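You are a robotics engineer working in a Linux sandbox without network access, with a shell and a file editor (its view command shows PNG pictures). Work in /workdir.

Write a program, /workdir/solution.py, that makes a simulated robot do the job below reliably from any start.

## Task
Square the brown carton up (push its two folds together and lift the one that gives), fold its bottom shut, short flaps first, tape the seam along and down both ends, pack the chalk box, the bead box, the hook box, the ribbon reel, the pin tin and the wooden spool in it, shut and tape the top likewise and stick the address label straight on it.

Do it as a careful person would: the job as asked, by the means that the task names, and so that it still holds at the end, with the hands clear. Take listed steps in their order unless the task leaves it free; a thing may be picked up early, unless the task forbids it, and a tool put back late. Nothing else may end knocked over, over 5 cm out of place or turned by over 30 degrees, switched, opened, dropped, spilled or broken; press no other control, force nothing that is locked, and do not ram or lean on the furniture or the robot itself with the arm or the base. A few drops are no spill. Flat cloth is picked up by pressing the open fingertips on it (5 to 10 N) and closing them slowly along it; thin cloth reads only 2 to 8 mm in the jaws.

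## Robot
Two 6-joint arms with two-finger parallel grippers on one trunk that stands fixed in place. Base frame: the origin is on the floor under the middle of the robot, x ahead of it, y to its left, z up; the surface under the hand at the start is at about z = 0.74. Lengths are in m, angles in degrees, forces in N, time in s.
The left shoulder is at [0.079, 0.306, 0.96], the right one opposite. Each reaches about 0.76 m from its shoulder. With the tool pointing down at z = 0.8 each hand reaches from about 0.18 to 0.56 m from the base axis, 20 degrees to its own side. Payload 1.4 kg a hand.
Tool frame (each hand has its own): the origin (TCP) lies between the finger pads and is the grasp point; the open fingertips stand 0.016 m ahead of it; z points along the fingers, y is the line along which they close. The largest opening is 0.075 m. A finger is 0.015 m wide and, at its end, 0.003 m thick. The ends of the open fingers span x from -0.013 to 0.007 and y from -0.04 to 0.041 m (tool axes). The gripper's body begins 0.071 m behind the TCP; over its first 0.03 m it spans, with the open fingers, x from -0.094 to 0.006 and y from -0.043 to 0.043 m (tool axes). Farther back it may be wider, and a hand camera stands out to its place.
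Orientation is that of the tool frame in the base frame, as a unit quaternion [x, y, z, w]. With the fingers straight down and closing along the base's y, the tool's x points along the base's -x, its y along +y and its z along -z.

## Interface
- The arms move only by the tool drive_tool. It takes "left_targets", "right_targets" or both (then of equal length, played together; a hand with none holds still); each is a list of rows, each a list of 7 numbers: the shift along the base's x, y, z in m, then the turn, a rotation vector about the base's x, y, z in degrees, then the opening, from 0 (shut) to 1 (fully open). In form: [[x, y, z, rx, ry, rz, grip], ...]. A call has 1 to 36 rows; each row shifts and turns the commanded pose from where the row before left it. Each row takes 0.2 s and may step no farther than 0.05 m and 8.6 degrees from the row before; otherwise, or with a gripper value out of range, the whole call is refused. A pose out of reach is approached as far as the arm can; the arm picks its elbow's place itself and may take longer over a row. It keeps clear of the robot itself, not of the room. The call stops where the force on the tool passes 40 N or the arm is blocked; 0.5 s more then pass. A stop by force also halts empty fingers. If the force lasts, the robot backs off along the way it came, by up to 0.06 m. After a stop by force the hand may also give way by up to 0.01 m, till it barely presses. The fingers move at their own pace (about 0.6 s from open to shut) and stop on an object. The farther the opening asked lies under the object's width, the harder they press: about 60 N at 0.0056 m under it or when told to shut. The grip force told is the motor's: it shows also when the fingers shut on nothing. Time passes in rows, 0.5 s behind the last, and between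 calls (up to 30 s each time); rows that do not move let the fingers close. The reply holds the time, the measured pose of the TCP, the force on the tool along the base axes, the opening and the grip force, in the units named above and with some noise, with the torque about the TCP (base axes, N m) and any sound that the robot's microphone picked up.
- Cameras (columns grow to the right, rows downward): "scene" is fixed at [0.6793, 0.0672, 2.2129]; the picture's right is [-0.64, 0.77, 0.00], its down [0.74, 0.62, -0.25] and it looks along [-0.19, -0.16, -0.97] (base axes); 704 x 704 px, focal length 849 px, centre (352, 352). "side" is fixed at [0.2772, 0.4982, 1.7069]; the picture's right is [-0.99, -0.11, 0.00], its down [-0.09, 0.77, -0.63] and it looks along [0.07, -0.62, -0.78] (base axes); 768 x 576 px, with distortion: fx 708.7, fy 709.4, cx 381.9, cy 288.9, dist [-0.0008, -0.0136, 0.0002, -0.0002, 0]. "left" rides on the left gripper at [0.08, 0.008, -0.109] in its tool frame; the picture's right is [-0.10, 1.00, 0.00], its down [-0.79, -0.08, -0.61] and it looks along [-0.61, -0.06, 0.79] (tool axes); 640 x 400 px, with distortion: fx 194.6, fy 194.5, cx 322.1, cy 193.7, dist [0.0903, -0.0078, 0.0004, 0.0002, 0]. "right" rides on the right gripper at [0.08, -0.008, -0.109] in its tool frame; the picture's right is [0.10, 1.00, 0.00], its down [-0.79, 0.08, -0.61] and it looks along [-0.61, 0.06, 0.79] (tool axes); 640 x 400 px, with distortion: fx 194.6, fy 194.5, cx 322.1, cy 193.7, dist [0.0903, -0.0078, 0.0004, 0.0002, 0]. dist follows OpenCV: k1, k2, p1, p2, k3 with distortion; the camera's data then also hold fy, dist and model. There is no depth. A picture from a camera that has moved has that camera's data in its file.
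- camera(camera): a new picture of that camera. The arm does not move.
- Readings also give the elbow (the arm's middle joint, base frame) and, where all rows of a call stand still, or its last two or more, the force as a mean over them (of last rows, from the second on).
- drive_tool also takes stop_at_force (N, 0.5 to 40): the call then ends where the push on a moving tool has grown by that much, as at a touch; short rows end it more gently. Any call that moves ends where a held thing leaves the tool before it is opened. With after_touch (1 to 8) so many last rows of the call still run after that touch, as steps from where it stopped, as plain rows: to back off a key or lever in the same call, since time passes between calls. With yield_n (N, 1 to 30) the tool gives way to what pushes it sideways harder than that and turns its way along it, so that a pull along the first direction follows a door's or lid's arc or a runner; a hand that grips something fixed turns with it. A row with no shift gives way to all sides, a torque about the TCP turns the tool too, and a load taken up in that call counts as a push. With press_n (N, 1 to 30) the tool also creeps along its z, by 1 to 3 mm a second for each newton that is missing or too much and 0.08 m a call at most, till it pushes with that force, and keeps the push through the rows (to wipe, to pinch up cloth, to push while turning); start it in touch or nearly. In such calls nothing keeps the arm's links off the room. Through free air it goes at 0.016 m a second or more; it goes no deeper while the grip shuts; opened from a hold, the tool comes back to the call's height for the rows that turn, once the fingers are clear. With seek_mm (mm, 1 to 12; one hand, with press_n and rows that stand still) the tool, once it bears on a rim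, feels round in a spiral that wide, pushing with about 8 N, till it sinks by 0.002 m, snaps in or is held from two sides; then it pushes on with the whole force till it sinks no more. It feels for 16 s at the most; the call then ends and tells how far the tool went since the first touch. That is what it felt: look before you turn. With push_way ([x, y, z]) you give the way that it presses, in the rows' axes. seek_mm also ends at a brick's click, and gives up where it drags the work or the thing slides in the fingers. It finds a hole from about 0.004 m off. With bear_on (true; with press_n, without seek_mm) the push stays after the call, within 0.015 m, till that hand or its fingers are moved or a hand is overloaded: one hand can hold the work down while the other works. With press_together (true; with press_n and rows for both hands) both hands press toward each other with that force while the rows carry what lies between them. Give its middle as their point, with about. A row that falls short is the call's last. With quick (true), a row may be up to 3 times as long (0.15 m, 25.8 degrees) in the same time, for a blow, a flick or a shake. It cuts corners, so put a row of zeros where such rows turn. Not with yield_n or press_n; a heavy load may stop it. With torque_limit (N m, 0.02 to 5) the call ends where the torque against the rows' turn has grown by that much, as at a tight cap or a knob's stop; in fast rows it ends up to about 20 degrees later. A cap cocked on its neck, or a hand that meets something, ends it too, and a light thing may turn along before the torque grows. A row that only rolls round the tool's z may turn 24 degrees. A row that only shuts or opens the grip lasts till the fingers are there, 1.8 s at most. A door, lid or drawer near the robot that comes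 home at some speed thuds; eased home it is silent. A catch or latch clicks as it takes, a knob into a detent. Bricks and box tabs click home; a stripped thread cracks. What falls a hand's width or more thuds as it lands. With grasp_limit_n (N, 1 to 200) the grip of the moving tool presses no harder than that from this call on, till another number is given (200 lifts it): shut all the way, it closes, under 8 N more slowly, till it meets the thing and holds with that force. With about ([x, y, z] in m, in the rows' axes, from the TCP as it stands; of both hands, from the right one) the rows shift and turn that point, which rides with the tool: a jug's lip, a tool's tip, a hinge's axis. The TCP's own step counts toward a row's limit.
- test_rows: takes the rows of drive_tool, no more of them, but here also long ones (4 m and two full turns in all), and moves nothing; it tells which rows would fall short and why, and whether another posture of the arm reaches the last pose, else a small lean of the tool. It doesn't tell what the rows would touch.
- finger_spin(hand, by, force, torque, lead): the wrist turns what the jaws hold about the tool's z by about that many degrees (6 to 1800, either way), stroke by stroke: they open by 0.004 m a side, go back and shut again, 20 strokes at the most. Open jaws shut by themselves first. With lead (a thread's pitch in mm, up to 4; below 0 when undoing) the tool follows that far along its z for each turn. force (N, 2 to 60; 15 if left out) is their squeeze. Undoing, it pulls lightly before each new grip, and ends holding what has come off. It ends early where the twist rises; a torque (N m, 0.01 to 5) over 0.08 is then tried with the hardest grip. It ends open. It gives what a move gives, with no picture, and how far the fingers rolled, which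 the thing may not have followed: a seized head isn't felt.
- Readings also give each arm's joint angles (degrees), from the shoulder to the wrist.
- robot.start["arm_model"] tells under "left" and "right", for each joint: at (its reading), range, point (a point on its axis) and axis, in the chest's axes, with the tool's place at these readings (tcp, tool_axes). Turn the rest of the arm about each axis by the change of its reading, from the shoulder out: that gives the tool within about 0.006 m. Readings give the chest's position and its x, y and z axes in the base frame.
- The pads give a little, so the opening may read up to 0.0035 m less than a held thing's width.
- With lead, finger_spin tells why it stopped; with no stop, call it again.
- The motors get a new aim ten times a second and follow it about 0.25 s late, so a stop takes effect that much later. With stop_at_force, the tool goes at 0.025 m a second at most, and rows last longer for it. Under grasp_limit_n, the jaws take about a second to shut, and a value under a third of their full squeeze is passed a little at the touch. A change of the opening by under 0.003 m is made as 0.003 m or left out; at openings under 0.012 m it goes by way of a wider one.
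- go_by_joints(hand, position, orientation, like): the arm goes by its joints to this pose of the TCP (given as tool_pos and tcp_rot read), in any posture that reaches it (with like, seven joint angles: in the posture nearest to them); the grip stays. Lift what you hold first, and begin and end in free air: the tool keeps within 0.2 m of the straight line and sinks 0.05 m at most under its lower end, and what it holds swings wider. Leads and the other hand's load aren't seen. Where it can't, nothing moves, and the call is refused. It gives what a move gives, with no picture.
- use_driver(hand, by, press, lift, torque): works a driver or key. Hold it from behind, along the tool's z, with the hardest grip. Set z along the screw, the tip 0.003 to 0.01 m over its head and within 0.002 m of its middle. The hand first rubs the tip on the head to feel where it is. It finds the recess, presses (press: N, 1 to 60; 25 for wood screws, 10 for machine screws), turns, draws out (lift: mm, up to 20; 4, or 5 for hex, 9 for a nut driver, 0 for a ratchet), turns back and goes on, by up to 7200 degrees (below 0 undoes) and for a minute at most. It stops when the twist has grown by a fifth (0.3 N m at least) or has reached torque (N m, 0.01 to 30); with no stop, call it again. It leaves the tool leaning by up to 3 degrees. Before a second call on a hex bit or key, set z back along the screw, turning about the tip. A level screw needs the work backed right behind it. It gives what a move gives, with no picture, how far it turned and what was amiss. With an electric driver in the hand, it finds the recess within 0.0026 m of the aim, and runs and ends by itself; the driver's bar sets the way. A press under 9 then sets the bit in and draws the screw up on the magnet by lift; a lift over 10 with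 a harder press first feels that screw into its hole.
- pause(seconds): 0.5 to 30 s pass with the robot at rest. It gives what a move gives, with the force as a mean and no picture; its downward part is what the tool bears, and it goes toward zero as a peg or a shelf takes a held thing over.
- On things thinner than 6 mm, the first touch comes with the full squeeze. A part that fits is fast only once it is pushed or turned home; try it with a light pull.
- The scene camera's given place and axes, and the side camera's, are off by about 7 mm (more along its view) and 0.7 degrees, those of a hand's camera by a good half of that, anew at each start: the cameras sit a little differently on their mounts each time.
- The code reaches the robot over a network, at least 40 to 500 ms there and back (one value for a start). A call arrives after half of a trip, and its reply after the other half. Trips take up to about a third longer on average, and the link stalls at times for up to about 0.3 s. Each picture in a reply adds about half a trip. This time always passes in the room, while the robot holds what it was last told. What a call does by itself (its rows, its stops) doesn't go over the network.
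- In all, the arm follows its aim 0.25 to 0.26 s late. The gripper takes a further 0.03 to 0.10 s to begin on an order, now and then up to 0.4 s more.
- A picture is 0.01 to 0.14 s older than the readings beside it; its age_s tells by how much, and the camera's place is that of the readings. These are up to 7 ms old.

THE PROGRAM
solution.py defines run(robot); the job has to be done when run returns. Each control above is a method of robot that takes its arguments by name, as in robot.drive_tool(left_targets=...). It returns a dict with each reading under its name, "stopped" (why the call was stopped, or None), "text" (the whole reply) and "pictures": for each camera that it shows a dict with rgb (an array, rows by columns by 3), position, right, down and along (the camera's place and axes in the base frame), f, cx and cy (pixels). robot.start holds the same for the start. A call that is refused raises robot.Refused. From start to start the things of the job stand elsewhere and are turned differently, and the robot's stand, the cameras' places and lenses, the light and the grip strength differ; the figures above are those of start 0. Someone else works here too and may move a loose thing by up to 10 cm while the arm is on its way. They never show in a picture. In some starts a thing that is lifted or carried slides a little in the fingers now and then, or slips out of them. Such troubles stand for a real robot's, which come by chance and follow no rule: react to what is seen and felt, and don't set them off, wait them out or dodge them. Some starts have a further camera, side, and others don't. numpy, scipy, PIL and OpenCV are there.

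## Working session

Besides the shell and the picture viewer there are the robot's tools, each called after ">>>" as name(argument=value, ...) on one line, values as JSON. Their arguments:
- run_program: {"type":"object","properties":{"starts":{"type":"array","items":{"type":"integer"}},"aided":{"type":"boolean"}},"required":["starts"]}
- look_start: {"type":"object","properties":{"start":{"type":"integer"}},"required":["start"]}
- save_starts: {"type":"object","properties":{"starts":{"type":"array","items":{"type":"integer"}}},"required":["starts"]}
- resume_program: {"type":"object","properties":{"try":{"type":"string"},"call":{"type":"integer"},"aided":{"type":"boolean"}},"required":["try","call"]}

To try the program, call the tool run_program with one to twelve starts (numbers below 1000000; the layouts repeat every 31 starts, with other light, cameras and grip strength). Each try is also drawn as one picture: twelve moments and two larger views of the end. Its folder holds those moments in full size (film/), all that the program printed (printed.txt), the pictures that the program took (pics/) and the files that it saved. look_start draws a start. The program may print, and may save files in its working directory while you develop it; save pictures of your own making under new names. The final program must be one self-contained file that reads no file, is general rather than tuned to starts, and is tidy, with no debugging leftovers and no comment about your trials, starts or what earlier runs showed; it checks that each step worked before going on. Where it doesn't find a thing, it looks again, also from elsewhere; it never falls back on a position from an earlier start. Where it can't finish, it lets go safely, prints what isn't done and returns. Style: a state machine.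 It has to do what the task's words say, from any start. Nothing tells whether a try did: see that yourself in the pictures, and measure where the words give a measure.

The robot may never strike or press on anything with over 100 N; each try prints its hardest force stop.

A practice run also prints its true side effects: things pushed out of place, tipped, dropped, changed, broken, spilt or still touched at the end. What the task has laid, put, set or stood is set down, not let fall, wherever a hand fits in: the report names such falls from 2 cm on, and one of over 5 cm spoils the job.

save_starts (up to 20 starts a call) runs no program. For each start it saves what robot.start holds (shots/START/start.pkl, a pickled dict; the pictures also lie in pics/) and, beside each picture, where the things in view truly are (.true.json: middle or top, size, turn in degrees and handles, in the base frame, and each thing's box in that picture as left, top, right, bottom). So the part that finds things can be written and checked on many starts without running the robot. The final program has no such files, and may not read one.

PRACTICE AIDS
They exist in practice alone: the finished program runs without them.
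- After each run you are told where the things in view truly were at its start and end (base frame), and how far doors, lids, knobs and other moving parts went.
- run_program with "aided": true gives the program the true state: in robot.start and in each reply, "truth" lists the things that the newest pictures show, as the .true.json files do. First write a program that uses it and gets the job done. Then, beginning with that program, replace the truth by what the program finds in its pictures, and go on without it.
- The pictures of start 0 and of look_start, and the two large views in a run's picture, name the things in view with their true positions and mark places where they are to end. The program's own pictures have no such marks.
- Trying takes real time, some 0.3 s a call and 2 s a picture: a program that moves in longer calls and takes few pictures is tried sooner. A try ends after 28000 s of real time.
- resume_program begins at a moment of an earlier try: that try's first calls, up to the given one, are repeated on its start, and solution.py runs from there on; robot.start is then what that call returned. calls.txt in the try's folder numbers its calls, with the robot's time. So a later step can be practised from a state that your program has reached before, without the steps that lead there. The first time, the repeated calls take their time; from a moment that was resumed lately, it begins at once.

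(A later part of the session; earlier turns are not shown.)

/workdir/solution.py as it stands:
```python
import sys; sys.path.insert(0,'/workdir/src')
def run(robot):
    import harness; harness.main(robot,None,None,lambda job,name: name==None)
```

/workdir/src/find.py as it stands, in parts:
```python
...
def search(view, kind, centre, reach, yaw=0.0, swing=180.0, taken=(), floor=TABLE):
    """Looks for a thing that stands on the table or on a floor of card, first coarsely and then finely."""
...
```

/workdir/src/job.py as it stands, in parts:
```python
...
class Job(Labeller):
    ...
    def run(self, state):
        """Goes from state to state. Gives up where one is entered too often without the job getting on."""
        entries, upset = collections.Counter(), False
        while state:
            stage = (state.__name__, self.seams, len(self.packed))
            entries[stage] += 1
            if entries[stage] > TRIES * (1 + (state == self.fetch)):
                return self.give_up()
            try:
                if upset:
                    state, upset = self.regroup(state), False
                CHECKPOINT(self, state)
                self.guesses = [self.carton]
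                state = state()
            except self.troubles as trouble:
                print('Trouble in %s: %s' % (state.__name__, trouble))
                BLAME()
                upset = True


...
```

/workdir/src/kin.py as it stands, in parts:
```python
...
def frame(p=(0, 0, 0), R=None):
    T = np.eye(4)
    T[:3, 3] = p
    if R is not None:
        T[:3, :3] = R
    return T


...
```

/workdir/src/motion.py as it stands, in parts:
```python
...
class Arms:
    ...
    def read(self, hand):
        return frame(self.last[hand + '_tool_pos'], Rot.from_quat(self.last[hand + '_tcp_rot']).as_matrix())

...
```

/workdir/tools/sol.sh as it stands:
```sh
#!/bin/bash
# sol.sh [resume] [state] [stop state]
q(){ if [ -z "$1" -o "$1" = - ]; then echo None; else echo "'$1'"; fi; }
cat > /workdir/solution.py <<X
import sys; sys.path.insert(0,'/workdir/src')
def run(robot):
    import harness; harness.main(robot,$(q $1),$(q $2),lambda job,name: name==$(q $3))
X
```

```bash
cd /workdir; cat src/job2.py src/job3.py
```

```text
from job1 import *


# ---------------------------------------------------------------- handling the carton

CLAMP_FORCE = 6.0


def required(plan, what):
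    margin, option = plan
    if margin < 0.5:
        raise Trouble('there is no room to ' + what)
    return option


class Folder(Bench):
    """The moves that shift, open, turn and fold the carton."""

    def touch(self, hand, T, level=TABLE):
        """Feels for a level under a pose. Returns by how much it seems to lie too high, and the hand's lag in free air."""
        self.arms.line(hand, shifted(T, (level + 0.01 - apply(T, TIP)[2]) * UP), step=0.012)
        self.arms.shift(hand, -0.002 * UP)
        trail = self.arms.lag(hand)
        error = self.arms.feel(hand, -0.002 * UP, trail) - level
        TRACE('table', hand, error, trail)
        if abs(error) > 0.011:
            raise Trouble('something is in the way of the fingers')
        return error, trail

    def clamped(self, points, plans, force, down=0.0):
        """The commands under which the two fingertips push toward each other at the points."""
        way = force * unit(points['right'] - points['left'])
        return {h: loaded(h, clamping(points, h, plans[h]), [(SIDE[h] * way - down * UP, points[h])]) for h in HANDS}

    def slide_flat(self, goal):
        arms, C = self.arms, self.carton
        plans, depth = required(plan_slide(C, goal, self.room.blocks()), 'slide the carton')
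        errors = dict.fromkeys(HANDS, 0.0)

        def points(C, out, up):
            return {h: vec(*p[:2], TABLE + errors[h] + up) for h, p in folds(C, depth, out).items()}

        self.go_both(self.clamped(points(C, 0.011, 0.06), plans, 0), 0)
        C = self.unmoved(loose(0.004, 1))
        for h in HANDS:
            errors[h], _ = self.touch(h, clamping(points(C, 0.011, 0), h, plans[h]))
            arms.shift(h, 0.004 * UP)
        arms.both(*[self.clamped(points(C, out, 0.0005), plans, *push) for out, push in ((0.011, [0]), (0.002, [0]), (0.002, (2.5, 1.5)))], step=0.004)
        way = [C.but(blend(C.T, goal.T, s)) for s in (0.25, 0.5, 0.75, 1)]
        arms.both(*[self.clamped(points(c, 0.002, 0.0005), plans, 2.5, 1.5) for c in way], step=0.007)
        self.carton = goal
        arms.both(*[self.clamped(points(goal, 0.011, up), plans, 0) for up in (0.003, 0.07)], step=0.01)

    def unmoved(self, spread):
        """Checks with all cameras that the carton is still where the hands have come for it."""
        was = self.carton
        d, a = gap(was.T, self.locate(spread, (), HANDS).T)
        if d > 0.012 or a > 5:
            raise Trouble('the carton has been moved')
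        return self.carton

    def pin_lower_layer(self, pin):
        """Sets the left fingertips on the strip of the lower layer that shows under the upper one; returns their pose."""
        arms, height = self.arms, 0.0022
        error, trail = self.touch('left', shifted(pin_pose(self.carton, *pin), 0.018 * self.carton.w))
        for beyond in (0.003, 0.004, 0.005, 0.003, 0.006):
            C = self.carton
            before = shifted(pin_pose(C, *pin), 0.011 * C.w + (error + height) * UP)
            arms.line('left', shifted(before, 0.007 * C.w + 0.003 * UP), before, step=0.003)
            arms.settle('left', before, 0.0008)
            arms.shift('left', -(0.011 + beyond) * C.w, step=0.003)
            rise = arms.feel('left', -0.002 * UP - 0.0005 * C.w, trail) - TABLE - error
            TRACE('rise', rise)
            if abs(rise - BOARD) < 0.0018:
                return arms.pose('left')
            height += math.copysign(0.0012, BOARD - rise)
            arms.shift('left', 0.009 * UP)
            self.locate(loose(0.004, 1.5), (), HANDS)
        raise Trouble('the finger missed the lower layer')

    def open_up(self):
        arms = self.arms
        pin, lifter = required(plan_squaring(self.carton, self.room.blocks()), 'square the carton')
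        self.go_both({'left': shifted(pin_pose(self.carton, *pin), 0.018 * self.carton.w + 0.05 * UP),
                      'right': shifted(fold_pose(self.carton, *lifter, 0), 0.018 * self.carton.e + 0.05 * UP)}, 0)
        C = self.unmoved(loose(0.004, 1))
        low = (self.touch('right', shifted(fold_pose(C, *lifter, 0), 0.018 * C.e))[0] - 0.0065) * UP
        arms.line('right', shifted(fold_pose(C, *lifter, 2), low + 0.018 * C.e))
        T = self.pin_lower_layer(pin)
        arms.line('left', loaded('left', T, [(-15 * UP, apply(T, TIP))]), step=0.004)
        C = self.locate(loose(0.004, 1.5), (), HANDS)

        def swing(angles, step):
            arms.line('right', *[shifted(fold_pose(C, *lifter, a), low - 0.009 * C.e * ramp(-a, -90, -30)) for a in angles], step=step)

        swing(range(2, 43, 8), 0.004)
        self.carton = C.but(skew=42)
        if abs(self.locate(loose(0.004, 1.5, 8), (), HANDS).skew - 42) > 15:
            raise Trouble('the fold did not give')
        C = self.carton
        swing([*range(48, 135, 8), 134, *range(126, 69, -8)], 0.012)
        self.carton = C.but(skew=84)
        arms.shift('right', 0.03 * C.e + 0.03 * UP)
        arms.line('left', T, shifted(T, 0.025 * C.w + 0.012 * UP), step=0.008)

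    def pinch(self, hand, force):
        self.arms.grip(hand, 0, grasp_limit_n=force)
        if not 0.0008 < self.arms.width(hand) < 0.008:
            raise Trouble('the fingers missed the flap')

    def let_go(self, hand, opening=0.03, back=0.045):
        self.arms.grip(hand, opening)
        self.arms.line(hand, backed(self.arms.cmd[hand], back))

    def raise_up(self, goal):
        """Takes the carton by its far flap and stands it at the goal, squared."""
        arms, C = self.arms, self.carton
        goal = before_shearing(goal)
        option = required(plan_raising(C, goal, self.room.blocks()), 'stand the carton up')
        TRACE('raise', option)
        self.go('right', backed(raising(C, goal, *option)[0][1], 0.04), 0.036)
        steps = raising(self.unmoved(loose(0.004, 1.5, 2, 1, 2)), goal, *option)
        path = [T for _, T in steps]
        arms.line('right', *path[:2], step=0.01)
        arms.line('right', path[2], step=0.01, opening=0.022)
        self.pinch('right', 30)
        arms.line('right', *path[3:], step=0.012)
        leaning = steps[-1][0]
        self.carton = leaning.but(skew=90 if C.sealed else 78)
        self.carton = self.carton.but(shifted(leaning.T, leaning.hinge('F')[0] - self.carton.hinge('F')[0]))
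        for _ in range(0 if C.sealed else 4):
            C = self.locate(loose(0.008, 3, 8, 1, 3, 2), ['left'], ['right'])
            if abs(C.skew - 90) < 2:
                break
            shear = -(WIDTH * C.g @ C.e + math.copysign(0.002, C.g @ C.e)) * heading(C.yaw)
            T = on_far_flap(leaning, 74, option[1])
            leaning = leaning.but(shifted(leaning.T, shear))
            arms.line('right', shifted(T, -0.008 * C.f), shifted(T, shear - 0.008 * C.f), on_far_flap(leaning, 79, option[1]), step=0.008)
            self.carton = C.but(skew=90)
        arms.line('right', set_down(leaning, option[1]), step=0.005, opening=0.0125)
        self.carton = upright(self.carton.middle + 0.015 * leaning.f, self.carton.yaw, C.sealed, **C.flaps)
        self.let_go('right', back=0.036)

    def clamp_ends(self, place, plans):
        """Takes the standing carton between two fingertips. Returns the commands for holding it elsewhere."""
        def at(C, lift, force=CLAMP_FORCE, out=0.0):
            return self.clamped(ends(C, place, out, lift), plans, force)

        self.go_both(at(self.carton, 0, 0, 0.02), 0)
        C = self.unmoved(loose(0.004, 1.5, 1))
        self.arms.both(at(C, 0, 0), at(C, 0), step=0.005)
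        return at

    def carry(self, goal):
        """Shifts the carton to the goal when its upper end is shut."""
        plans = required(plan_carry(self.carton, goal, self.room.blocks()), 'shift the carton')
        TRACE('carry', plans)
        at, C = self.clamp_ends(HANDLE, plans), self.carton
        self.arms.both(*[at(C.but(blend(C.T, goal.T, s)), 0.004) for s in (0, 0.25, 0.5, 0.75, 1)], step=0.006)
        C = self.carton = C.but(goal.T)
        self.arms.both(at(C, 0), at(C, 0, 0), at(C, 0.01, 0, 0.02), step=0.008)

    def swing_over(self):
        """Lifts the carton by two points off its middle, so that it swings onto its side, and lays it down."""
        plans = required(plan_swing(self.carton, self.room.blocks(), self.slippery), 'turn the carton over')
        TRACE('swing', plans)
        at, C = self.clamp_ends(PIVOT, plans), self.carton
        self.arms.both(at(C, 0.028), step=0.005)
        leaning = C.but(about(near_foot(C) + (WIDTH + 2 * BOARD) * C.f, turn(C.e, -12)) @ C.T)
        if self.locate(loose(0.004, 1.5, tilt=2), (), HANDS, [C, leaning]).f[2] > -0.08:
            self.slippery += plans.values()
            self.arms.both(at(C, 0.028, 0, 0.02), step=0.008)
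            raise Trouble('the fingertips slide on the carton')
        nearer = C.but(shifted(C.T, -0.045 * C.f))
        self.carton = turned_over(C)
        self.arms.both(at(C, SWING_HEIGHT), at(C, 0.06), at(nearer, 0.043), step=0.005)
        PEEK(self)
        self.arms.both(at(nearer, 0.043, 0), at(nearer, 0.05, 0, 0.025), step=0.008)

    def bend(self, k, angle, goal=None):
        """Pinches a flap, draws the carton by it to the goal, if any, and bends it on its crease."""
        arms, C = self.arms, self.carton
        hold = required(plan_bend(C, k, angle, self.room.blocks(), goal), 'bend a flap')
        hand = hold[0]
        TRACE('bend', k, hold)
        self.go(hand, backed(bent(C, k, flap_hold(C, k, *hold), C.flaps[k]), 0.045), 0.035)
        C = self.unmoved(loose(0.004, 1.5, 1.5, 3, 3))
        arms.line(hand, bent(C, k, flap_hold(C, k, *hold), C.flaps[k]), step=0.012)
        self.pinch(hand, 40 if k in 'LR' else 60)
        lift = 0.005 if k in 'LR' else 0.002
        arms.shift(hand, lift * UP)
        C = C.but(goal.T) if goal else C

        def arc(a, b, lift):
            return [shifted(bent(C, k, flap_hold(C, k, *hold), x), lift * UP) for x in np.linspace(a, b, int(abs(b - a) / 6) + 2)]

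        trial = min(angle, C.flaps[k] + 24)
        arms.line(hand, *arc(C.flaps[k], trial, lift), step=0.008)
        TRACE('trial', twist(arms.pose(hand) @ inv(arms.cmd[hand]), arms.cmd[hand][:3, 3]), arms.force(hand))
        if arms.pose(hand)[2, 3] - arms.cmd[hand][2, 3] > 0.016:
            arms.line(hand, *arc(trial, C.flaps[k], 0), step=0.008)
            self.carton = C
            raise Trouble('a flap jams')
        arms.line(hand, *arc(trial, angle, lift), step=0.008)
        PEEK(self)
        arms.line(hand, *arc(angle, 0.53 * angle, 0), step=0.008)
        self.carton = C.but(**{k: 0.48 * angle})
        self.let_go(hand, 0.028)

    def press_short_flaps(self):
        """Presses both short flaps down into the carton, each against the other."""
        arms, C = self.arms, self.carton
        plans = required(plan_press(C, self.room.blocks()), 'press the short flaps')
        TRACE('press', plans)

        def poses(angles, force, up=0.0):
            spots = {h: pressing(C, h, plans[h], a) for h, a in zip(HANDS, angles)}
            return {h: loaded(h, shifted(T, up * UP), [(force * push, point)]) for h, (T, point, push) in spots.items()}

        self.go_both(poses([C.flaps[k] - 22 for k in 'LR'], 0), 0)
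        C = self.unmoved(loose(0.004, 1.5, 1.5, 4, 2))
        start = vec(C.flaps['L'], C.flaps['R'])
        arms.both(poses(start - 5, 0), *[poses(a, 3.5) for a in np.linspace(start + 5, (PRESS, PRESS), 14)], step=0.007)
        arms.both(*[poses((a, a), 3.5) for a in (112, 96, 80)], poses((65, 65), 0), poses((55, 55), 0, 0.06), step=0.012)
        self.carton = C.but(L=69, R=69)

    def squeeze(self, k):
        """Overbends a short flap that is nearly down by squeezing it toward its wall."""
        arms = self.arms
        option = required(plan_squeeze(self.carton, k, self.room.blocks()), 'crease a short flap')
        hand = option[0]
        TRACE('squeeze', k, option)
        self.go(hand, astride(self.carton, k, option, 0.05, -0.05), 0.07)
        C = self.unmoved(loose(0.004, 1.5, 1.5, 4, 2))
        above = astride(C, k, option, 0.05, -0.036)
        arms.line(hand, above, grasp_limit_n=45)
        arms.settle(hand, above)
        arms.shift(hand, -0.046 * UP, step=0.008)
        miss = arms.tip(hand) - apply(astride(C, k, option, 0.05, 0.01), TIP)
        TRACE('down', miss @ C.T[:3, :3], arms.force(hand))
        if miss[2] > 0.007 or np.linalg.norm(miss) > 0.014:
            arms.line(hand, above, step=0.01)
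            raise Trouble('the fingers do not get astride the wall')
        arms.line(hand, astride(C, k, option, 0.052, DEPTH), step=0.008, opening=0.062)
        for opening in (0.046, 0.034, 0.022, 0.013):
            arms.play({hand: [astride(C, k, option, opening, DEPTH)] * 2}, {hand: opening})
        PEEK(self, hand)
        arms.line(hand, astride(C, k, option, 0.048, 0.02), step=0.012, opening=0.06)
        arms.line(hand, astride(C, k, option, 0.048, -0.05), step=0.01)
        self.carton = C.but(**{k: 91})
from job2 import *


# ---------------------------------------------------------------- working with the tape gun

ROLL_FORCE, CLEAR = 6.5, END + ROLLER_RADIUS


class Taper(Folder):
    """The moves with the tape gun."""

    def lift_gun(self, hold):
        arms = self.arms
        seen = self.approach('right', 'tape gun', lambda seen: over_gun(lying_gun(seen.place, seen.yaw), hold), 0.055)
        T = lying_gun(seen.place, seen.yaw) @ hold
        arms.line('right', backed(T, 0.05), T, step=0.012)
        arms.grip('right', 0, grasp_limit_n=200)
        if not 0.014 < arms.width('right') < 0.026:
            raise Trouble('the fingers missed the handle of the tape gun')
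        PEEK(self, 'right')
        self.gun_place = self.room.seen.pop('tape gun')
        self.hold, arms.load['right'] = hold, gun_load(hold)
        arms.weight['right'] = GUN_WEIGHT, apply(inv(hold), GUN_MIDDLE)
        arms.shift('right', 0.05 * UP, step=0.008)
        PEEK(self, 'right')

    def lay_gun(self, G):
        arms, T = self.arms, G @ self.hold
        self.go('right', shifted(T, 0.05 * UP), step=0.025)
        arms.line('right', shifted(T, 0.002 * UP), step=0.007)
        PEEK(self, 'right')
        arms.weight['right'], arms.load['right'], self.hold = (0.0, TIP), NO_LOAD, None
        self.room.seen['tape gun'] = Sighting('tape gun', G[:3, 3] + 0.028 * UP, azimuth(G[:3, 0]))
        arms.line('right', T)
        self.let_go('right', 0.05, 0.08)

    def roll(self, *spots, step=0.006):
        """Takes the roller through spots: along the seam, above the top, the gun's slope, and its push along and down."""
        C, path = self.carton, []
        for along, up, slope, push, down in spots:
            G = working_gun(C, along, up, slope)
            pushes = [(push * C.e - down * UP, apply(G, ROLLER))]
            path.append(loaded('right', G @ self.hold, pushes))
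        heard = len(self.arms.sounds)
        self.arms.line('right', *path, step=step)
        G = self.arms.pose('right', pushes) @ inv(self.hold)
        TRACE('roll', vec(*spots[-1]), (apply(G, ROLLER) - C.top) @ C.T[:3, :3], round(math.degrees(math.atan2(-G[2, 0], G[:3, 0] @ C.e))), self.arms.sounds[heard:])

    def strips(self):
        """For each strip of tape since this was last asked, how often it was heard coming off the roll."""
        heard, self.arms.sounds = ''.join(self.arms.sounds), []
        return [part.count('rip') for part in heard.split('snap')]

    def hold_down(self, T, point, force):
        """Lowers the left hand to T and presses down there with a point of it."""
        self.arms.line('left', T, loaded('left', T, [(-force * UP, apply(T, point))]), step=0.007)
        TRACE('hold', apply(self.arms.pose('left', [(-force * UP, apply(T, point))]), point) - apply(T, point), self.arms.force('left'))

    def tape_seam(self):
        arms, C, blocks = self.arms, self.carton, self.room.blocks()
        paddle = required(plan_paddle(C, blocks), 'hold the flaps down')
        self.go('right', working_gun(C, 0.155, -0.055, 88) @ self.hold, step=0.025)
        arms.travel('left', shifted(paddle_pose(C, paddle), 0.085 * UP), self.around(), 0)
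        C = self.unmoved(loose(0.004, 1.5, 1, 3, 4))
        self.hold_down(paddle_pose(C, paddle), PALM_SIDE, 22)
        self.carton = C.but(L=90, R=90, N=88, F=88)
        C = self.locate(loose(0.006, 2, 1, 0, 4), (), ['left'])
        if min(C.flaps.values()) < 80:
            raise Trouble('the long flaps do not go down')
        self.strips()
        self.roll((CLEAR, -0.046, 88, 0, 0), (CLEAR, -0.046, 88, -ROLL_FORCE, 0))
        for up in (-0.036, -0.024, -0.008):
            self.roll((CLEAR, up, 88, -ROLL_FORCE, -1))
        first = self.strips()
        self.roll((CLEAR, -0.004, 88, -1, -1), (CLEAR, 0.012, 88, 0, -1), (0.112, 0.02, 88, 0, 0), (0.098, 0.016, 88, 0, 0))
        for along, push in ((0.096, 0), (0.05, -1)):
            self.roll((along, 0.014, 88, push, ROLL_FORCE))
        begun = self.strips()
        PEEK(self, 'left')
        steady = steady_pose(C, required(plan_steady(C, blocks), 'hold the carton'))
        arms.line('left', paddle_pose(C, paddle), shifted(paddle_pose(C, paddle), 0.04 * UP), step=0.01)
        if first[-1] < 2 or len(begun) > 1 or not begun[0]:
            raise Trouble('the tape has not taken hold')
        arms.travel('left', shifted(steady, 0.035 * UP), self.around())
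        self.hold_down(shifted(steady, 0.004 * UP), TIP, 16)
        for along, slope in ((0, 78), (-0.04, 60), (-0.075, 52), (-0.104, 46)):
            self.roll((along, 0.014, slope, -1, ROLL_FORCE))
        top = self.strips()
        PEEK(self)
        self.roll((-0.106, 0.014, 45, -1, 0), (-CLEAR - 0.004, 0.012, 40, -1, 0), (-CLEAR - 0.004, -0.012, 38, 0, 1))
        for up in (-0.012, -0.022, -0.032, -0.042):
            self.roll((-CLEAR, up, 38, ROLL_FORCE, 1))
        last = self.strips()
        PEEK(self, 'left')
        self.roll((-CLEAR, -0.042, 38, 1, 1), (-CLEAR, -0.054, 42, 1, 1))
        for slope in range(46, 75, 4):
            if len(last) == 1 and 'snap' not in arms.sounds:
                self.roll((-CLEAR, -0.054, slope, 2, 1))
        self.roll((-0.15, -0.05, 60, 0, 0), (-0.16, 0.05, 65, 0, 0), step=0.012)
        self.roll((-0.02, 0.08, 70, 0, 0), step=0.02)
        arms.line('left', steady, shifted(steady, 0.045 * UP), step=0.01)
        TRACE('rips', first, begun, top, last)
        if len(top) > 1 or top[0] < 4 or last[0] < 2:
            raise Trouble('the tape does not run along the whole seam and down both ends')
```

```bash
cd /workdir; cat src/job4.py src/job5.py src/room.py
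```

```text
from job3 import *


# ---------------------------------------------------------------- handling the items

ITEM_FORCE, OVER_RIM = 15, 0.2


class Packer(Taper):
    """The moves that take an item, put it elsewhere on the table or set it into the carton."""

    def lift_item(self, name, take):
        arms, kind, (hand, yaw, _) = self.arms, self.room.seen[name].kind, take
        opening = min(OPEN, gape(kind, yaw))
        TRACE('lift', kind, take)
        T = taking(self.approach(hand, name, lambda seen: over_item(taking(seen, take)), opening), take)
        arms.line(hand, blend(over_item(T), T, 0.45), step=0.012)
        arms.settle(hand, arms.cmd[hand])
        arms.shift(hand, 0.55 * (T - over_item(T))[:3, 3], step=0.008)
        arms.grip(hand, 0, grasp_limit_n=ITEM_FORCE)
        TRACE('width', arms.width(hand), (arms.pose(hand) - T)[:3, 3])
        if not girth(kind, yaw) - 0.006 < arms.width(hand) < opening - 0.004:
            arms.grip(hand, opening)
            arms.line(hand, over_item(T), step=0.012)
            raise Trouble('the fingers missed the ' + name)
        del self.room.seen[name]
        self.held, arms.load[hand] = (name, kind, take), np.array([[0, 0, 0.004, STENCILS[name].radius]])
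        arms.line(hand, shifted(T, 0.015 * UP), over_item(T), step=0.012)

    def still_held(self):
        _, kind, (hand, yaw, _) = self.held
        return self.arms.width(hand) > girth(kind, yaw) - 0.009

    def release(self, hand, by):
        if not self.still_held():
            raise Trouble('the %s has left the fingers' % self.held[0])
        self.held, self.arms.load[hand] = None, NO_LOAD
        self.arms.play({hand: [self.arms.cmd[hand]]}, {hand: min(OPEN, self.arms.width(hand) + by)})

    def put_item(self, spot, T):
        (name, _, (hand, *_)), arms = self.held, self.arms
        self.go(hand, shifted(T, 0.05 * UP), step=0.028)
        arms.line(hand, shifted(T, 0.015 * UP), step=0.012)
        arms.play({hand: between(arms.cmd[hand], T, 0.004)}, stop_at_force=8)
        self.release(hand, 0.018)
        self.room.seen[name] = Sighting(spot.kind, vec(*spot.place[:2], TABLE + SIZES[spot.kind][2]), spot.yaw)
        arms.line(hand, over_item(T), step=0.015)

    def put_back(self):
        """Puts a held item on any free spot."""
        self.put_item(*required(plan_put(*self.held[1:], None, self.room, self.around()), 'put an item down'))

    def set_inside(self, way_in):
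        (name, _, (hand, *_)), arms, slot = self.held, self.arms, way_in[0]
        above = shifted(in_slot(self.carton, name, *way_in), (OVER_RIM - slot[2]) * UP)
        self.go(hand, above, step=0.028, via=shifted(arms.cmd[hand], (above - arms.cmd[hand])[2, 3] * UP))
        T = in_slot(self.unmoved(loose(0.005, 2)), name, *way_in)
        arms.line(hand, *[shifted(T, (up - slot[2]) * UP) for up in (OVER_RIM, 0.12)], step=0.012)
        arms.settle(hand, arms.cmd[hand])
        down = shifted(arms.cmd[hand], (slot[2] - 0.121) * UP)
        for aside in (0, 0.006, -0.006, 0):
            goal = shifted(down, aside * (column(slot) or -1) * self.carton.e)
            arms.line(hand, shifted(goal, (arms.cmd[hand][2, 3] + 0.006 - goal[2, 3]) * UP), step=0.005)
            stop = arms.play({hand: between(arms.cmd[hand], goal, 0.005)}, stop_at_force=8)
            TRACE('inside', way_in, (arms.pose(hand) - T)[:3, 3] @ self.carton.T[:3, :3], arms.force(hand), stop)
            PEEK(self, hand)
            short = arms.pose(hand)[2, 3] - T[2, 3]
            if short < 0.014 or not self.still_held():
                break
        else:
            if short + slot[2] + ITEMS[name][2] > headroom(abs(slot[0]) + STENCILS[name].radius):
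                if short < 0.06:
                    self.bumps.append(standing(slot, 0, (0.02, 0.02, short + slot[2])))
                arms.shift(hand, (above - arms.cmd[hand])[2, 3] * UP, step=0.012)
                raise Trouble('the hand does not get into the carton')
        self.release(hand, 0.012)
        self.packed[name] = slot_blocks(name, slot + max(short - 0.005, 0) * UP)
        arms.shift(hand, (above - arms.cmd[hand])[2, 3] * UP, step=0.012)

    def seek(self, name):
        """Looks for an item that has left the fingers, on the table and in the carton."""
        C = self.carton
        if not (C.sealed and C.w[2] > 0.5):
            return self.note(name)
        for view in itertools.chain(self.views_into_carton(), self.views_of(self.room.seen[name].place, 0.3)):
            walls = [Block(shifted(b.T, 0.05 * b.T[:3, 2]), b.half + (0.1, 0.1, 0.055)) for b in C.blocks()[1::3]]
            outside, inside = self.sight(view, name, *self.region(name)), self.sight(view, name, C.middle, 0.12, 0, 180, walls, floor=FLOOR)
            TRACE('seek', outside.kind, outside.score, inside.kind, inside.score)
            if outside.score > max(inside.score, 0.68):
                self.room.seen[name] = outside
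                return
            if inside.score > 0.68:
                self.packed[name] = item_blocks(inside.kind, (inside.place - C.middle) @ C.T[:3, :3], inside.yaw - C.yaw)
                del self.room.seen[name]
                return
        raise Trouble('the %s was not found' % name)

    def views_into_carton(self):
        C = self.carton
        yield self.eyes.look('scene')
        for along in (0.03, -0.03):
            poses = [looking(vec(*C.middle[:2], FLOOR) + along * C.e, C.yaw + az, 85, 0.36, roll) for az, roll in variants((90, 60, 120), (0, 45, -45, 90, -90))]
            margin, T = best(poses, lambda T: [comfort({'right': T}, OPEN, self.around())])
            if margin > 2:
                self.go('right', T, OPEN)
                yield self.eyes.look('right')
        self.park()
from job4 import *


# ---------------------------------------------------------------- handling the label

class Labeller(Packer):
    """The moves that peel the label off its feeder and stick it on."""

    def peel(self):
        arms = self.arms
        hold = label_hold(*required(plan_label(self.room.seen['label'], self.carton, self.room.blocks('label')), 'take the label'))
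        self.park(['right'])
        T = on_feeder(self.approach('left', 'label', lambda seen: over_label(on_feeder(seen) @ hold), 0.035)) @ hold
        ahead = unit(T[:3, 2] * (1, 1, 0))
        arms.line('left', shifted(T, -0.035 * ahead), step=0.012)
        arms.settle('left', arms.cmd['left'])
        arms.shift('left', 0.035 * ahead, step=0.008)
        arms.grip('left', 0, grasp_limit_n=60)
        PEEK(self, 'left')
        self.label, arms.load['left'] = hold, np.array([[*apply(inv(hold), (0.01, 0, -0.025)), 0.045]])
        self.room.seen['feeder'] = self.room.seen.pop('label')
        for _ in range(4):
            arms.shift('left', 0.0175 * UP + 0.0035 * ahead, step=0.005)
            TRACE('peel', arms.force('left'), arms.width('left'), arms.sounds[-2:])
        arms.shift('left', 0.05 * UP)

    def views_of_label(self, place):
        yield self.eyes.look('scene', True)
        for skip in (0, 25, 50):
            if self.eyes.watch('right', place, 0.08, self.around(), skip, distances=(0.24, 0.3)):
                yield self.eyes.look('right', True)

    def show_label(self):
        """Holds the label over the carton and returns the hand's pose on it as it is seen there."""
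        C, sight = self.carton, self.eyes.scene_eye - self.carton.top
        L = frame(C.top + 0.046 * sight / sight[2] + 0.04 * UP + 0.008 * C.e, rz(C.yaw))
        self.park(['right'])
        self.go('left', L @ self.label, step=0.02)
        for view in self.views_of_label(L[:3, 3] - 0.035 * UP):
            score, slide = search_hanging(view, between_pads(L, self.label))
            TRACE('hanging', view.camera, score, slide[:2, 3], azimuth(slide[:3, 0]))
            if score > 0.62:
                return inv(slide) @ self.label if abs(azimuth(slide[:3, 0])) > 2.2 else shifted(self.label, -0.5 * slide[:3, 3])
        self.label, self.arms.load['left'] = None, NO_LOAD
        self.room.seen['label'] = self.room.seen.pop('feeder')
        raise Trouble('the label is not in the fingers')

    def lay_label(self):
        arms, hold = self.arms, self.show_label()
        C = self.unmoved(loose(0.005, 2))
        goal = label_place(C)
        T = goal @ hold
        R = required(plan_dab(C, T, self.room.blocks()), 'press the label on')
        arms.travel('right', dab(goal, R, (0.06, 0), 0.06), self.around(), 0)
        arms.line('left', shifted(T, 0.08 * UP + 0.012 * C.e), shifted(T, 0.055 * UP + 0.012 * C.e), step=0.005)
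        self.labelled = True
        arms.line('left', shifted(T, 0.005 * UP), step=0.005)
        self.touch('right', dab(goal, R, (0.025, 0)), C.top[2])
        PEEK(self, 'right')
        self.label, arms.load['left'] = None, NO_LOAD
        arms.grip('left', 0.012)
        arms.line('left', shifted(T, 0.008 * UP - 0.04 * C.e), shifted(T, 0.04 * UP - 0.07 * C.e), step=0.008)
        arms.line('right', dab(goal, R, (0.025, 0)), dab(goal, R, (0.025, 0), 0.05), step=0.012)

    def find_label(self):
        C = self.carton
        for view in self.views_of_label(label_place(C)[:3, 3]):
            seen = search(view, 'stuck label', label_place(C)[:3, 3], 0.05, C.yaw, 30, floor=C.top[2])
            TRACE('stuck', view.camera, seen.score, apply(inv(label_place(C)), seen.place), seen.yaw - C.yaw)
            if seen.score > 0.65:
                return seen.T
        raise Trouble('the label is not to be seen on the carton')

    def dab_label(self):
        """Presses the label on all over. Returns by how much it is askew."""
        C = self.carton
        L, R = self.find_label(), required(plan_dab(C, None, self.room.blocks()), 'press the label on')
        spots = [(x, y) for x in (0.01, 0.03, 0.048, -0.01, -0.03, -0.048) for y in (0, -0.027, 0.027)]
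        self.go('right', dab(L, R, spots[0], 0.04), 0)
        L = shifted(L, self.touch('right', dab(L, R, spots[0]), C.top[2])[0] * UP)
        for spot in spots:
            self.arms.line('right', *[dab(L, R, spot, *press) for press in ((0.008, 0), (0.003, 0), (0, 3), (0, 7), (0, 7))])
            TRACE('dab', self.arms.force('right'))
            self.arms.line('right', dab(L, R, spot, 0.002), dab(L, R, spot, 0.008))
        self.arms.shift('right', 0.04 * UP)
        return wrap(azimuth(L[:3, 0]) - C.yaw)
from find import *


# ---------------------------------------------------------------- the room

def item_blocks(kind, place, yaw, raised=0.0):
    size = vec(*SIZES[kind]) + raised * UP
    if STENCILS[kind].period:
        return [standing(place, yaw, size)]
    return [standing(place, a, size * (1, 0.414, 1)) for a in (0, 45, 90, 135)]


class Room:
    """What has been seen on the bench, and the blocks that the arms have to keep clear of.

    The bench's frame has its origin at the table's front edge, where the side wall meets it."""

    LANDMARKS = {'tape gun': frame((0.122, 0.133, 0), rz(8)), 'rod block': frame((0.257, 0.983, 0))}

    def __init__(self):
        self.seen = {}
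        self.bench = None

    def anchor(self):
        """Places the bench by the landmarks that were seen."""
        names = [n for n in self.LANDMARKS if n in self.seen]
        seen, known = [self.seen[n].T for n in names], [self.LANDMARKS[n] for n in names]
        yaw = azimuth(seen[-1][:3, 0]) - azimuth(known[-1][:3, 0])
        spans = [(poses[-1] - poses[0])[:2, 3] for poses in (seen, known)]
        agree = len(names) == 2 and abs(np.linalg.norm(spans[0]) - np.linalg.norm(spans[1])) < 0.025
        if agree and abs(azimuth(spans[0]) - azimuth(spans[1]) - yaw) < 6:
            yaw = azimuth(spans[0]) - azimuth(spans[1])
        self.bench = frame(seen[-1][:3, 3] - rz(yaw) @ known[-1][:3, 3], rz(yaw))
        self.bench[2, 3] = TABLE

    def shapes(self, name):
        T = frame((*self.seen[name].place[:2], TABLE), rz(self.seen[name].yaw))
        if name == 'sheet':
            return [Block(T @ frame(R=ry(-58)) @ frame((0.146, 0, -0.03)), (0.15, 0.21, 0.033))]
        if name in ITEMS:
            return item_blocks(self.seen[name].kind, T[:3, 3], self.seen[name].yaw)
        parts = {'tape gun': [((0.01, 0), (0.13, 0.022, 0.056)), ((0.128, 0.026), (0.1, 0.1, 0.058)),
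                              ((0.21, -0.015), (0.075, 0.07, 0.058))],
                 'label': [((0, 0.027), (0.12, 0.118, 0.075)), ((0, -0.03), (0.076, 0.054, 0.075))]}
        parts['feeder'] = parts['label']
        return [standing(apply(T, (*p, 0)), self.seen[name].yaw, size) for p, size in parts[name]]

    def blocks(self, *without):
        if self.bench is None:
            return [standing(p, 0, size) for p, size in (((0.6, 0), (0.85, 2, 0.1)), ((0.5, -0.81), (2, 0.5, 2)),
                                                         ((0.9, 0), (0.5, 2, 0.27)), ((0.8, 0.6), (0.55, 0.95, 0.24)))]
        fixtures = [((0.0, -0.25), (3.0, 0.5, 2.0)), ((0.94, 0.5), (0.5, 3.0, 2.0)),
                    ((0.257, 0.983), (0.24, 0.052, 0.03)), ((0.24, 0.983), (0.18, 0.012, 0.105)),
                    ((0.347, 0.983), (0.045, 0.035, 0.23)), ((0.067, 1.27), (0.03, 0.6, 0.035)),
                    ((0.25, 1.4), (0.22, 0.7, 0.12)), ((0.58, 1.3), (0.25, 0.54, 0.27))]
        blocks = [standing(apply(self.bench, (*p, 0)), azimuth(self.bench[:3, 0]), size) for p, size in fixtures]
        return blocks + [b for name in self.seen if name not in (*without, 'rod block') for b in self.shapes(name)]

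    def inland(self, P):
        """How far behind the table's front edge the points lie at the least."""
        return apply(inv(self.bench), P)[..., 0].min()
```

```bash
cd /workdir; cat src/motion.py src/eyes.py; head -30 src/kin.py
```

```text
from plan import *


# ---------------------------------------------------------------- moving the arms

PARK = {'left': vec(25, -12, 95, 70, 0, 0), 'right': vec(5, -25, 85, 70, 0, 0)}
NO_LOAD = np.zeros((0, 4))


def between(A, B, step=0.03, turn_step=7.0):
    """Poses on the straight way from A to B, without A."""
    d, a = gap(A, B)
    n = max(1, math.ceil(max(d / step, a / turn_step) - 1e-6))
    return [blend(A, B, (i + 1) / n) for i in range(n)]


def by_joints(hand, qa, qb, step=0.036, turn_step=7.5):
    """Poses on the way from one set of joint angles to another, without the first."""
    n = max(1, int(np.abs(qb - qa).max() / turn_step))
    while True:
        poses = [fk(hand, qa + (qb - qa) * i / n) for i in range(n + 1)]
        steps = np.array([gap(a, b) for a, b in zip(poses, poses[1:])]).max(axis=0)
        over = max(steps[0] / step, steps[1] / turn_step)
        if over <= 1:
            return poses[1:]
        n = max(n + 1, int(n * over))


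class Arms:
    """Drives the two arms. Poses are true ones unless they are called read; cmd is what a hand was last told."""

    def __init__(self, robot):
        self.robot = robot
        self.last = robot.pause(seconds=0.5)
        self.sent = {h: self.read(h) for h in HANDS}
        self.opening = {h: min(OPEN, self.width(h)) for h in HANDS}
        self.load = dict.fromkeys(HANDS, NO_LOAD)
        self.weight = dict.fromkeys(HANDS, (0.0, TIP))
        self.sounds = []
        self.rng = np.random.default_rng(1)
        self.true_up({h: Truing(h) for h in HANDS})

    def true_up(self, truing):
        self.truing = truing
        BASES.update({h: truing[h].base @ READ_BASES[h] for h in HANDS})
        OFFSETS.update({h: truing[h].offsets for h in HANDS})
        self.cmd = {h: truing[h].true(self.sent[h]) for h in HANDS}

    def read(self, hand):
        return frame(self.last[hand + '_tool_pos'], Rot.from_quat(self.last[hand + '_tcp_rot']).as_matrix())

    def bearing(self, hand, T):
        weight, point = self.weight[hand]
        return [(weight * UP, apply(T, point))]

    def pose(self, hand, pushes=()):
        T = self.truing[hand].true(self.read(hand))
        return loaded(hand, T, [*pushes, *self.bearing(hand, T)], -GIVE_UNREAD)

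    def aim(self, hand, T):
        return self.truing[hand].read(loaded(hand, T, self.bearing(hand, T)))

    def tip(self, hand, pushes=()):
        return apply(self.pose(hand, pushes), TIP)

    def width(self, hand):
        return self.last[hand + '_grip_width']

    def force(self, hand):
        return np.array(self.last[hand + '_force'], float)

    def joints(self, hand):
        return reach(hand, self.pose(hand))

    def shape(self, hand):
        return np.vstack([hand_balls(max(self.opening[hand], self.width(hand))), self.load[hand]])

    def balls(self, hand):
        return arm_balls(hand, self.joints(hand), self.shape(hand))

    def play(self, paths, openings=None, **options):
        """Runs through the poses of one or both hands. Returns why it stopped early, or None."""
        self.opening.update(openings or {})
        aims = [{h: self.sent[h] for h in paths}]
        for i in range(max(len(p) for p in paths.values())):
            was, goal = aims[-1], {h: self.aim(h, p[min(i, len(p) - 1)]) for h, p in paths.items()}
            n = int(np.max([vec(*gap(was[h], goal[h])) / (0.049, 8.5) for h in paths])) + 1
            aims += [{h: blend(was[h], goal[h], (k + 1) / n) for h in paths} for k in range(n)]
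        for i in range(0, len(aims) - 1, 36):
            part = aims[i:i + 37]
            rows = {h + '_targets': [[*map(float, (b[h] - a[h])[:3, 3]), *map(float, rotvec(b[h][:3, :3] @ a[h][:3, :3].T)),
                                      float(np.clip(self.opening[h] / OPEN, 0, 1))] for a, b in zip(part, part[1:])]
                    for h in paths}
            self.last = self.robot.drive_tool(**rows, **options)
            lines = self.last['text'].split('\n')
            self.sounds += [s.strip() for line in lines if line.startswith('heard:') for s in line[6:].split(',')]
            stop = self.last['stopped'] or next((line for line in lines if 'out of reach' in line), None)
            if stop:
                self.sent.update({h: self.read(h) for h in paths})
                self.cmd.update({h: self.pose(h) for h in paths})
                return stop
            self.sent.update(part[-1])
        self.cmd.update({h: p[-1] for h, p in paths.items()})
        return None

    def run(self, paths, openings=None, **options):
        stop = self.play(paths, openings, **options)
        if stop:
            raise Trouble(stop)

    def line(self, hand, *poses, step=0.02, opening=None, **options):
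        path = [self.cmd[hand]]
        for T in poses:
            path += between(path[-1], T, step)
        self.run({hand: path[1:]}, None if opening is None else {hand: opening}, **options)

    def both(self, *pairs, step=0.02):
        """Moves the two hands together through pairs of poses."""
        paths = {h: [self.cmd[h]] for h in HANDS}
        for pair in pairs:
            n = max(len(between(paths[h][-1], pair[h], step)) for h in HANDS)
            for h in HANDS:
                paths[h] += [blend(paths[h][-1], pair[h], (i + 1) / n) for i in range(n)]
        self.run({h: p[1:] for h, p in paths.items()})

    def shift(self, hand, d, **options):
        self.line(hand, shifted(self.cmd[hand], d), **options)

    def grip(self, hand, opening, **options):
        self.run({hand: [self.cmd[hand]]}, {hand: opening}, **options)

    def settle(self, hand, T, within=0.0015):
        """Makes up for the friction of the joints till the fingertips are where T has them."""
        for _ in range(2):
            miss = apply(T, TIP) - self.tip(hand)
            if np.abs(miss).max() > within:
                self.shift(hand, 0.7 * miss, step=0.004)

    def lag(self, hand):
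        """How far the fingertips stand above where they were told to go."""
        return (self.tip(hand) - apply(self.cmd[hand], TIP))[2]

    def feel(self, hand, step, trail):
        """Lowers a hand step by step till it lags more than it does in free air. Returns the height of what it touches."""
        for _ in range(16):
            self.shift(hand, step)
            beyond = self.lag(hand) - trail
            TRACE('feel', hand, self.tip(hand)[2], beyond, self.force(hand))
            if beyond > 0.0032:
                return self.tip(hand)[2] + 0.2 * beyond
        raise Trouble('the %s hand found nothing to touch' % hand)

    def route(self, hand, goal, blocks, via):
        """Joint angles on a clear way to the goal."""
        start, shape, beside = self.joints(hand), self.shape(hand), self.balls(other(hand))

        def room(q):
            balls = arm_balls(hand, q, shape)
            return min(room_gap(balls, blocks), self_gap(balls), arms_gap(balls, beside) - 0.015, wrist_radius(q) - 0.07)

        ends = [(q, room(q)) for q in (start, goal)]
        weights = vec(1, 1, 0.8, 0.5, 0.4, 0.25)

        def far(a, b):
            return np.linalg.norm((a - b) * weights)

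        def clear(a, b):
            n = int(far(a, b) / 2.0) + 1
            for i in sorted(range(1, n + 1), key=lambda k: -(k & -k)):
                q = a + (b - a) * i / n
                if room(q) < min([0.035] + [min(g, 0.035) - 0.004 + 0.001 * far(q, e) for e, g in ends]):
                    return False
            return True

        if clear(start, goal):
            return [start, goal]
        if spare(hand, via) > 0 and clear(start, via) and clear(via, goal):
            return [start, via, goal]
        low, high = Q_LOW + 8, Q_HIGH - 8
        low[2] = 48
        trees = [[(start, None)], [(goal, None)]]

        def trace(tree, i):
            return [] if i is None else trace(tree, tree[i][1]) + [tree[i][0]]

        for k in range(1500):
            tree, opposite = trees[k % 2], trees[1 - k % 2]
            i = self.rng.integers(len(tree)) if k > 60 else 0
            q = tree[i][0] + self.rng.normal(size=6) * vec(12, 10, 14, 16, 18, 25) * self.rng.uniform(0.3, 1.6)
            q = np.clip(q + vec(0, -9, -3, 0, 0, 0), low, high)
            if not clear(tree[i][0], q):
                continue
            tree.append((q, i))
            for j in np.argsort([far(q, node[0]) for node in opposite])[:2]:
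                if clear(q, opposite[j][0]):
                    way = trace(tree, len(tree) - 1) + trace(opposite, j)[::-1]
                    way = way[::-1] if k % 2 else way
                    short = [way.pop(0)]
                    while way:
                        m = next((m for m in range(len(way) - 1, 0, -1) if clear(short[-1], way[m])), 0)
                        short.append(way[m])
                        way = way[m + 1:]
                    return short
        raise Trouble('no clear way for the %s arm' % hand)

    def travel(self, hand, T, blocks, opening=None, step=0.036, via=None):
        """Takes a hand to T through free air, by way of another pose if that helps."""
        if opening is not None:
            self.opening[hand] = opening
        way = self.route(hand, reach(hand, T), blocks, None if via is None else ik(hand, via))
        self.run({hand: [P for a, b in zip(way, way[1:]) for P in by_joints(hand, a, b, step, 7.5 * step / 0.036)]})

    def park(self, hand, blocks):
        if np.abs(self.joints(hand) - PARK[hand]).max() > 6:
            self.travel(hand, fk(hand, PARK[hand]), blocks)

    def withdraw(self, hand, blocks):
        """Takes a hand out of tight quarters, by short straight moves that gain the most room."""
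        shape, beside = self.shape(hand), self.balls(other(hand))

        def crowding(T):
            q = ik(hand, T)
            if spare(hand, q) < -2:
                return math.inf
            balls = arm_balls(hand, q, shape)
            gaps = np.minimum(distances(balls[:, :3], blocks), balls[:, 2] - TABLE) - balls[:, 3]
            return (np.maximum(0.02 - np.append(gaps, [self_gap(balls) - 0.01, arms_gap(balls, beside) - 0.02] * 3), 0) ** 2).sum()

        for _ in range(7):
            T = self.pose(hand)
            if crowding(T) < 1e-4:
                break
            ways = [UP, -T[:3, 2]] + [heading(az, dip) for az in range(0, 360, 45) for dip in (0, -45)]
            way = min(ways, key=lambda d: sum(crowding(shifted(T, s * d)) for s in (0.01, 0.02, 0.03, 0.04)) * (1 - 0.15 * d[2]))
            self.play({hand: between(T, shifted(T, 0.03 * way), 0.01)})
from motion import *


# ---------------------------------------------------------------- looking

EYE = vec(0.08, 0, -0.109)


def looking(target, az, dip, distance, roll):
    """A tool pose from which the hand's camera sees a point clear of the fingers."""
    R = pointing(az, dip, roll) @ ry(14)
    return frame(target - distance * heading(az, dip) - R @ EYE, R)


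def vantages(hand, target, distances=(0.38, 0.32, 0.45)):
    """Poses for looking at a point, the handiest first."""
    az, s = azimuth(target - arm_base(hand)), SIDE[hand]
    options = variants((20, 45, 0, 70, -25), (45, 32, 60, 75), distances, (0, 45, -45, 90, -90))
    return (looking(target, az - s * swing, dip, distance, s * roll) for swing, dip, distance, roll in options)


class Eyes:
    """Takes pictures and places them in the true frame."""

    def __init__(self, robot, arms):
        self.robot, self.arms = robot, arms
        self.mount, self.scene_move, self.scene_eye, self.doubt = {}, np.eye(4), None, 6.0

    def look(self, camera, at_load=False):
        view = View(self.robot.camera(camera=camera)['pictures'][camera])
        view.camera, view.given = camera, view.T
        view.reads = {h: self.arms.read(h) for h in HANDS}
        view.shapes = {h: hand_balls(self.arms.width(h)) if at_load else self.arms.shape(h) for h in HANDS}
        if camera in HANDS:
            self.mount.setdefault(camera, inv(view.reads[camera]) @ view.T)
            view.reads[camera] = view.T @ inv(self.mount[camera])
            view.shapes[camera] = hand_balls(self.arms.width(camera))[:-4]
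        return self.place(view)

    def place(self, view):
        tools = {h: self.arms.truing[h].true(view.reads[h]) for h in HANDS}
        view.hidden = np.vstack([arm_balls(h, reach(h, tools[h]), view.shapes[h]) for h in HANDS])
        if view.camera in HANDS:
            view.tool = tools[view.camera]
            view.T = view.tool @ self.arms.truing[view.camera].mount @ self.mount[view.camera]
            view.pivot, view.spread = view.tool[:3, 3], self.doubt * vec(0.003, 0.003, 0.003, 0.6, 0.6, 0.6)
        else:
            view.T = self.scene_move @ view.given
            view.pivot, view.spread = vec(0.45, -0.2, TABLE), vec(0.002, 0.002, 0.004, 0.3, 0.3, 0.25)
            self.scene_eye = view.T[:3, 3]
        return view

    def unblocked(self, hand, T, target, radius):
        """By how many millimetres an arm in this pose keeps out of the scene camera's view of a ball."""
        balls = arm_balls(hand, reach(hand, T), hand_balls(0))
        return 1000 * (np.linalg.norm(np.cross(balls[:, :3] - target, unit(self.scene_eye - target)), axis=1) - balls[:, 3] - radius).min()

    def watch(self, hand, target, radius, blocks, skip=0, **options):
        """Takes a hand to where both it and the scene camera see a ball; skip leaves out the handiest poses."""
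        beside = self.arms.balls(other(hand))

        def margins(T):
            yield comfort({hand: T}, 0.03, blocks)
            balls = arm_balls(hand, reach(hand, T), hand_balls(0.03))
            yield 1000 * min(room_gap(balls, blocks) - 0.025, arms_gap(balls, beside) - 0.05)
            yield 12 + 0.05 * self.unblocked(hand, T, target, radius)

        poses = (T for T in itertools.islice(vantages(hand, target, **options), skip, None) if spare(hand, ik(hand, T)) > 0)
        margin, T = best(poses, margins, 12)
        if margin < 2:
            return False
        d, a = gap(T, self.arms.cmd[hand])
        if d > 0.03 or a > 6:
            self.arms.travel(hand, T, blocks)
        return True


def roughly(view, C):
    """The carton moved and turned on the table to where the view is brownest."""
    grid = np.array([(x, y, 0) for x in (-0.9, 0, 0.9) for y in (-0.8, 0.8)])
    P = np.vstack([apply(b.T, grid * b.half) for b in C.blocks()])
    shifts = np.array([(x, y, 0) for x in np.arange(-12, 13) * 0.0125 for y in np.arange(-12, 13) * 0.0125])
    brown, found = view.brown(), []
    for yaw in range(-40, 41, 8):
        M = about(C.middle, rz(yaw))
        Q = apply(M, P) + shifts[:, None]
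        score = np.where(view.shows(Q.reshape(-1, 3)).reshape(Q.shape[:2]), view.read(brown, view.pixels(Q)), 0.6).mean(axis=1)
        score -= 0.1 * np.linalg.norm(shifts, axis=1) + 0.0003 * abs(yaw)
        found.append((score.max(), shifted(M, shifts[score.argmax()])))
    return C.but(max(found, key=lambda f: f[0])[1] @ C.T)
import collections
import copy
import functools
import itertools
import math
import numpy as np
import cv2
from scipy.spatial.transform import Rotation as Rot

TABLE = 0.74
UP = np.array([0.0, 0.0, 1.0])
HANDS = ('left', 'right')
SIDE = {'left': 1.0, 'right': -1.0}
Q_LOW = np.array([-148.0, -88.0, 21.0, -88.0, -88.0, -118.0])
Q_HIGH = np.array([148.0, 118.0, 175.0, 88.0, 88.0, 118.0])
UPPER, FORE, WRIST, HAND, CRANK, STRETCH = 0.264, (0.245, 0.06), 0.074, 0.1663, 0.044, 0.5157
TOOL_IN_WRIST = np.array([[0.0, 0.0, 1.0], [0.0, 1.0, 0.0], [-1.0, 0.0, 0.0]])


class Trouble(Exception):
    """A step did not go as it should."""


def other(hand):
    return HANDS[1 - HANDS.index(hand)]


def vec(*a):
    return np.array(a, float)
```

```bash
cd /workdir; cat > tools/build.py <<'X'
"""concatenates src into a self-contained file"""
import ast,sys,re
CHAIN='kin body carton vision calib find room plan motion eyes job1 job2 job3 job4 job5 job'.split()
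DEV={'TRACE','PEEK','CHECKPOINT','BLAME'}
out=[open('/workdir/src/head.txt').read().rstrip('\n')]
for m in CHAIN:
    s=open(f'/workdir/src/{m}.py').read(); L=s.split('\n'); drop=set()
    for n in ast.walk(ast.parse(s)):
        dev=isinstance(n,ast.Expr) and isinstance(n.value,ast.Call) and getattr(n.value.func,'id','') in DEV
        dev|=isinstance(n,ast.FunctionDef) and n.name in DEV
        dev|=isinstance(n,ast.ImportFrom) and n.module in CHAIN
        if dev: drop|=set(range(n.lineno-1,n.end_lineno))
    out.append('\n'.join(l for i,l in enumerate(L) if i not in drop and not l.endswith('# dev')).strip('\n'))
s=out[0]+'\n\n'+'\n\n\n'.join(out[1:])+'\n'
s=re.sub(r'\n{4,}','\n\n\n',s)
ast.parse(s)
assert not re.search('|'.join(DEV),s)
dest=sys.argv[1] if len(sys.argv)>1 else '/workdir/v/built.py'
open(dest,'w').write(s)
# unused names
T=ast.parse(s); import collections
use=collections.Counter(n.id for n in ast.walk(T) if isinstance(n,ast.Name) and isinstance(n.ctx,ast.Load))+collections.Counter(n.attr for n in ast.walk(T) if isinstance(n,ast.Attribute) and isinstance(n.ctx,ast.Load))
for n in ast.walk(T):
    if isinstance(n,(ast.FunctionDef,ast.ClassDef)) and not use[n.name] and not n.name.startswith('__'): print('unused def',n.name)
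    if isinstance(n,ast.Attribute) and isinstance(n.ctx,ast.Store) and not use[n.attr]: print('unused attr',n.attr)
    if isinstance(n,ast.FunctionDef):
        u={x.id for x in ast.walk(n) if isinstance(x,ast.Name) and isinstance(x.ctx,ast.Load)}
        for x in {x.id for x in ast.walk(n) if isinstance(x,ast.Name) and isinstance(x.ctx,ast.Store)}|{a.arg for a in n.args.args}:
            if x not in u and x not in('_','self'): print('unused in',n.name,x)
for n in T.body:
    if isinstance(n,ast.Assign):
        for x in ast.walk(n.targets[0]):
            if isinstance(x,ast.Name) and not use[x.id]: print('unused const',x.id)
print(dest,s.count('\n'),'lines; longest',max(map(len,s.split('\n'))))
X
cat > src/head.txt <<'X'
"""Squares up a flat carton, shuts and tapes its bottom, packs it, shuts and tapes its top and labels it.

The file runs from the general to the particular: arm and carton geometry, vision, planning, motion, the single
skills and, at the end, the state machine that strings them together. Lengths are in metres, angles in degrees,
forces in newtons, and poses are 4 x 4 matrices in the base frame.
"""
X
python3 tools/build.py; cat tools/dr.sh; tools/sol.sh; (for s in 2 3; do nice tools/dr.sh $s > v/dr_$s.txt 2>&1; done &) ; sleep 1
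```

```text
unused def joints_of
unused in roll heard
unused in set_inside stop
unused attr strain
/workdir/v/built.py 2919 lines; longest 161
#!/bin/bash
# dr.sh seed layouts... : dry runs, prints only those with remarks
export OMP_NUM_THREADS=1 OPENBLAS_NUM_THREADS=1; s=$1; shift; L=(${@:-$(seq 0 30)}); A=(); B=()
for i in ${!L[@]}; do if ((i%2)); then A+=(${L[i]}); else B+=(${L[i]}); fi; done
python3 /workdir/v/dry.py $s ${A[@]} > /tmp/d0.txt 2>&1 & python3 /workdir/v/dry.py $s ${B[@]} > /tmp/d1.txt 2>&1; wait
cat /tmp/d0.txt /tmp/d1.txt | grep -v "lifts[0-9]*  | Done" | sed 's/there is no room to/NR/g; s/required:[0-9]*<req:[0-9]*<//g; s/Trouble in //g' | cut -c1-330
```

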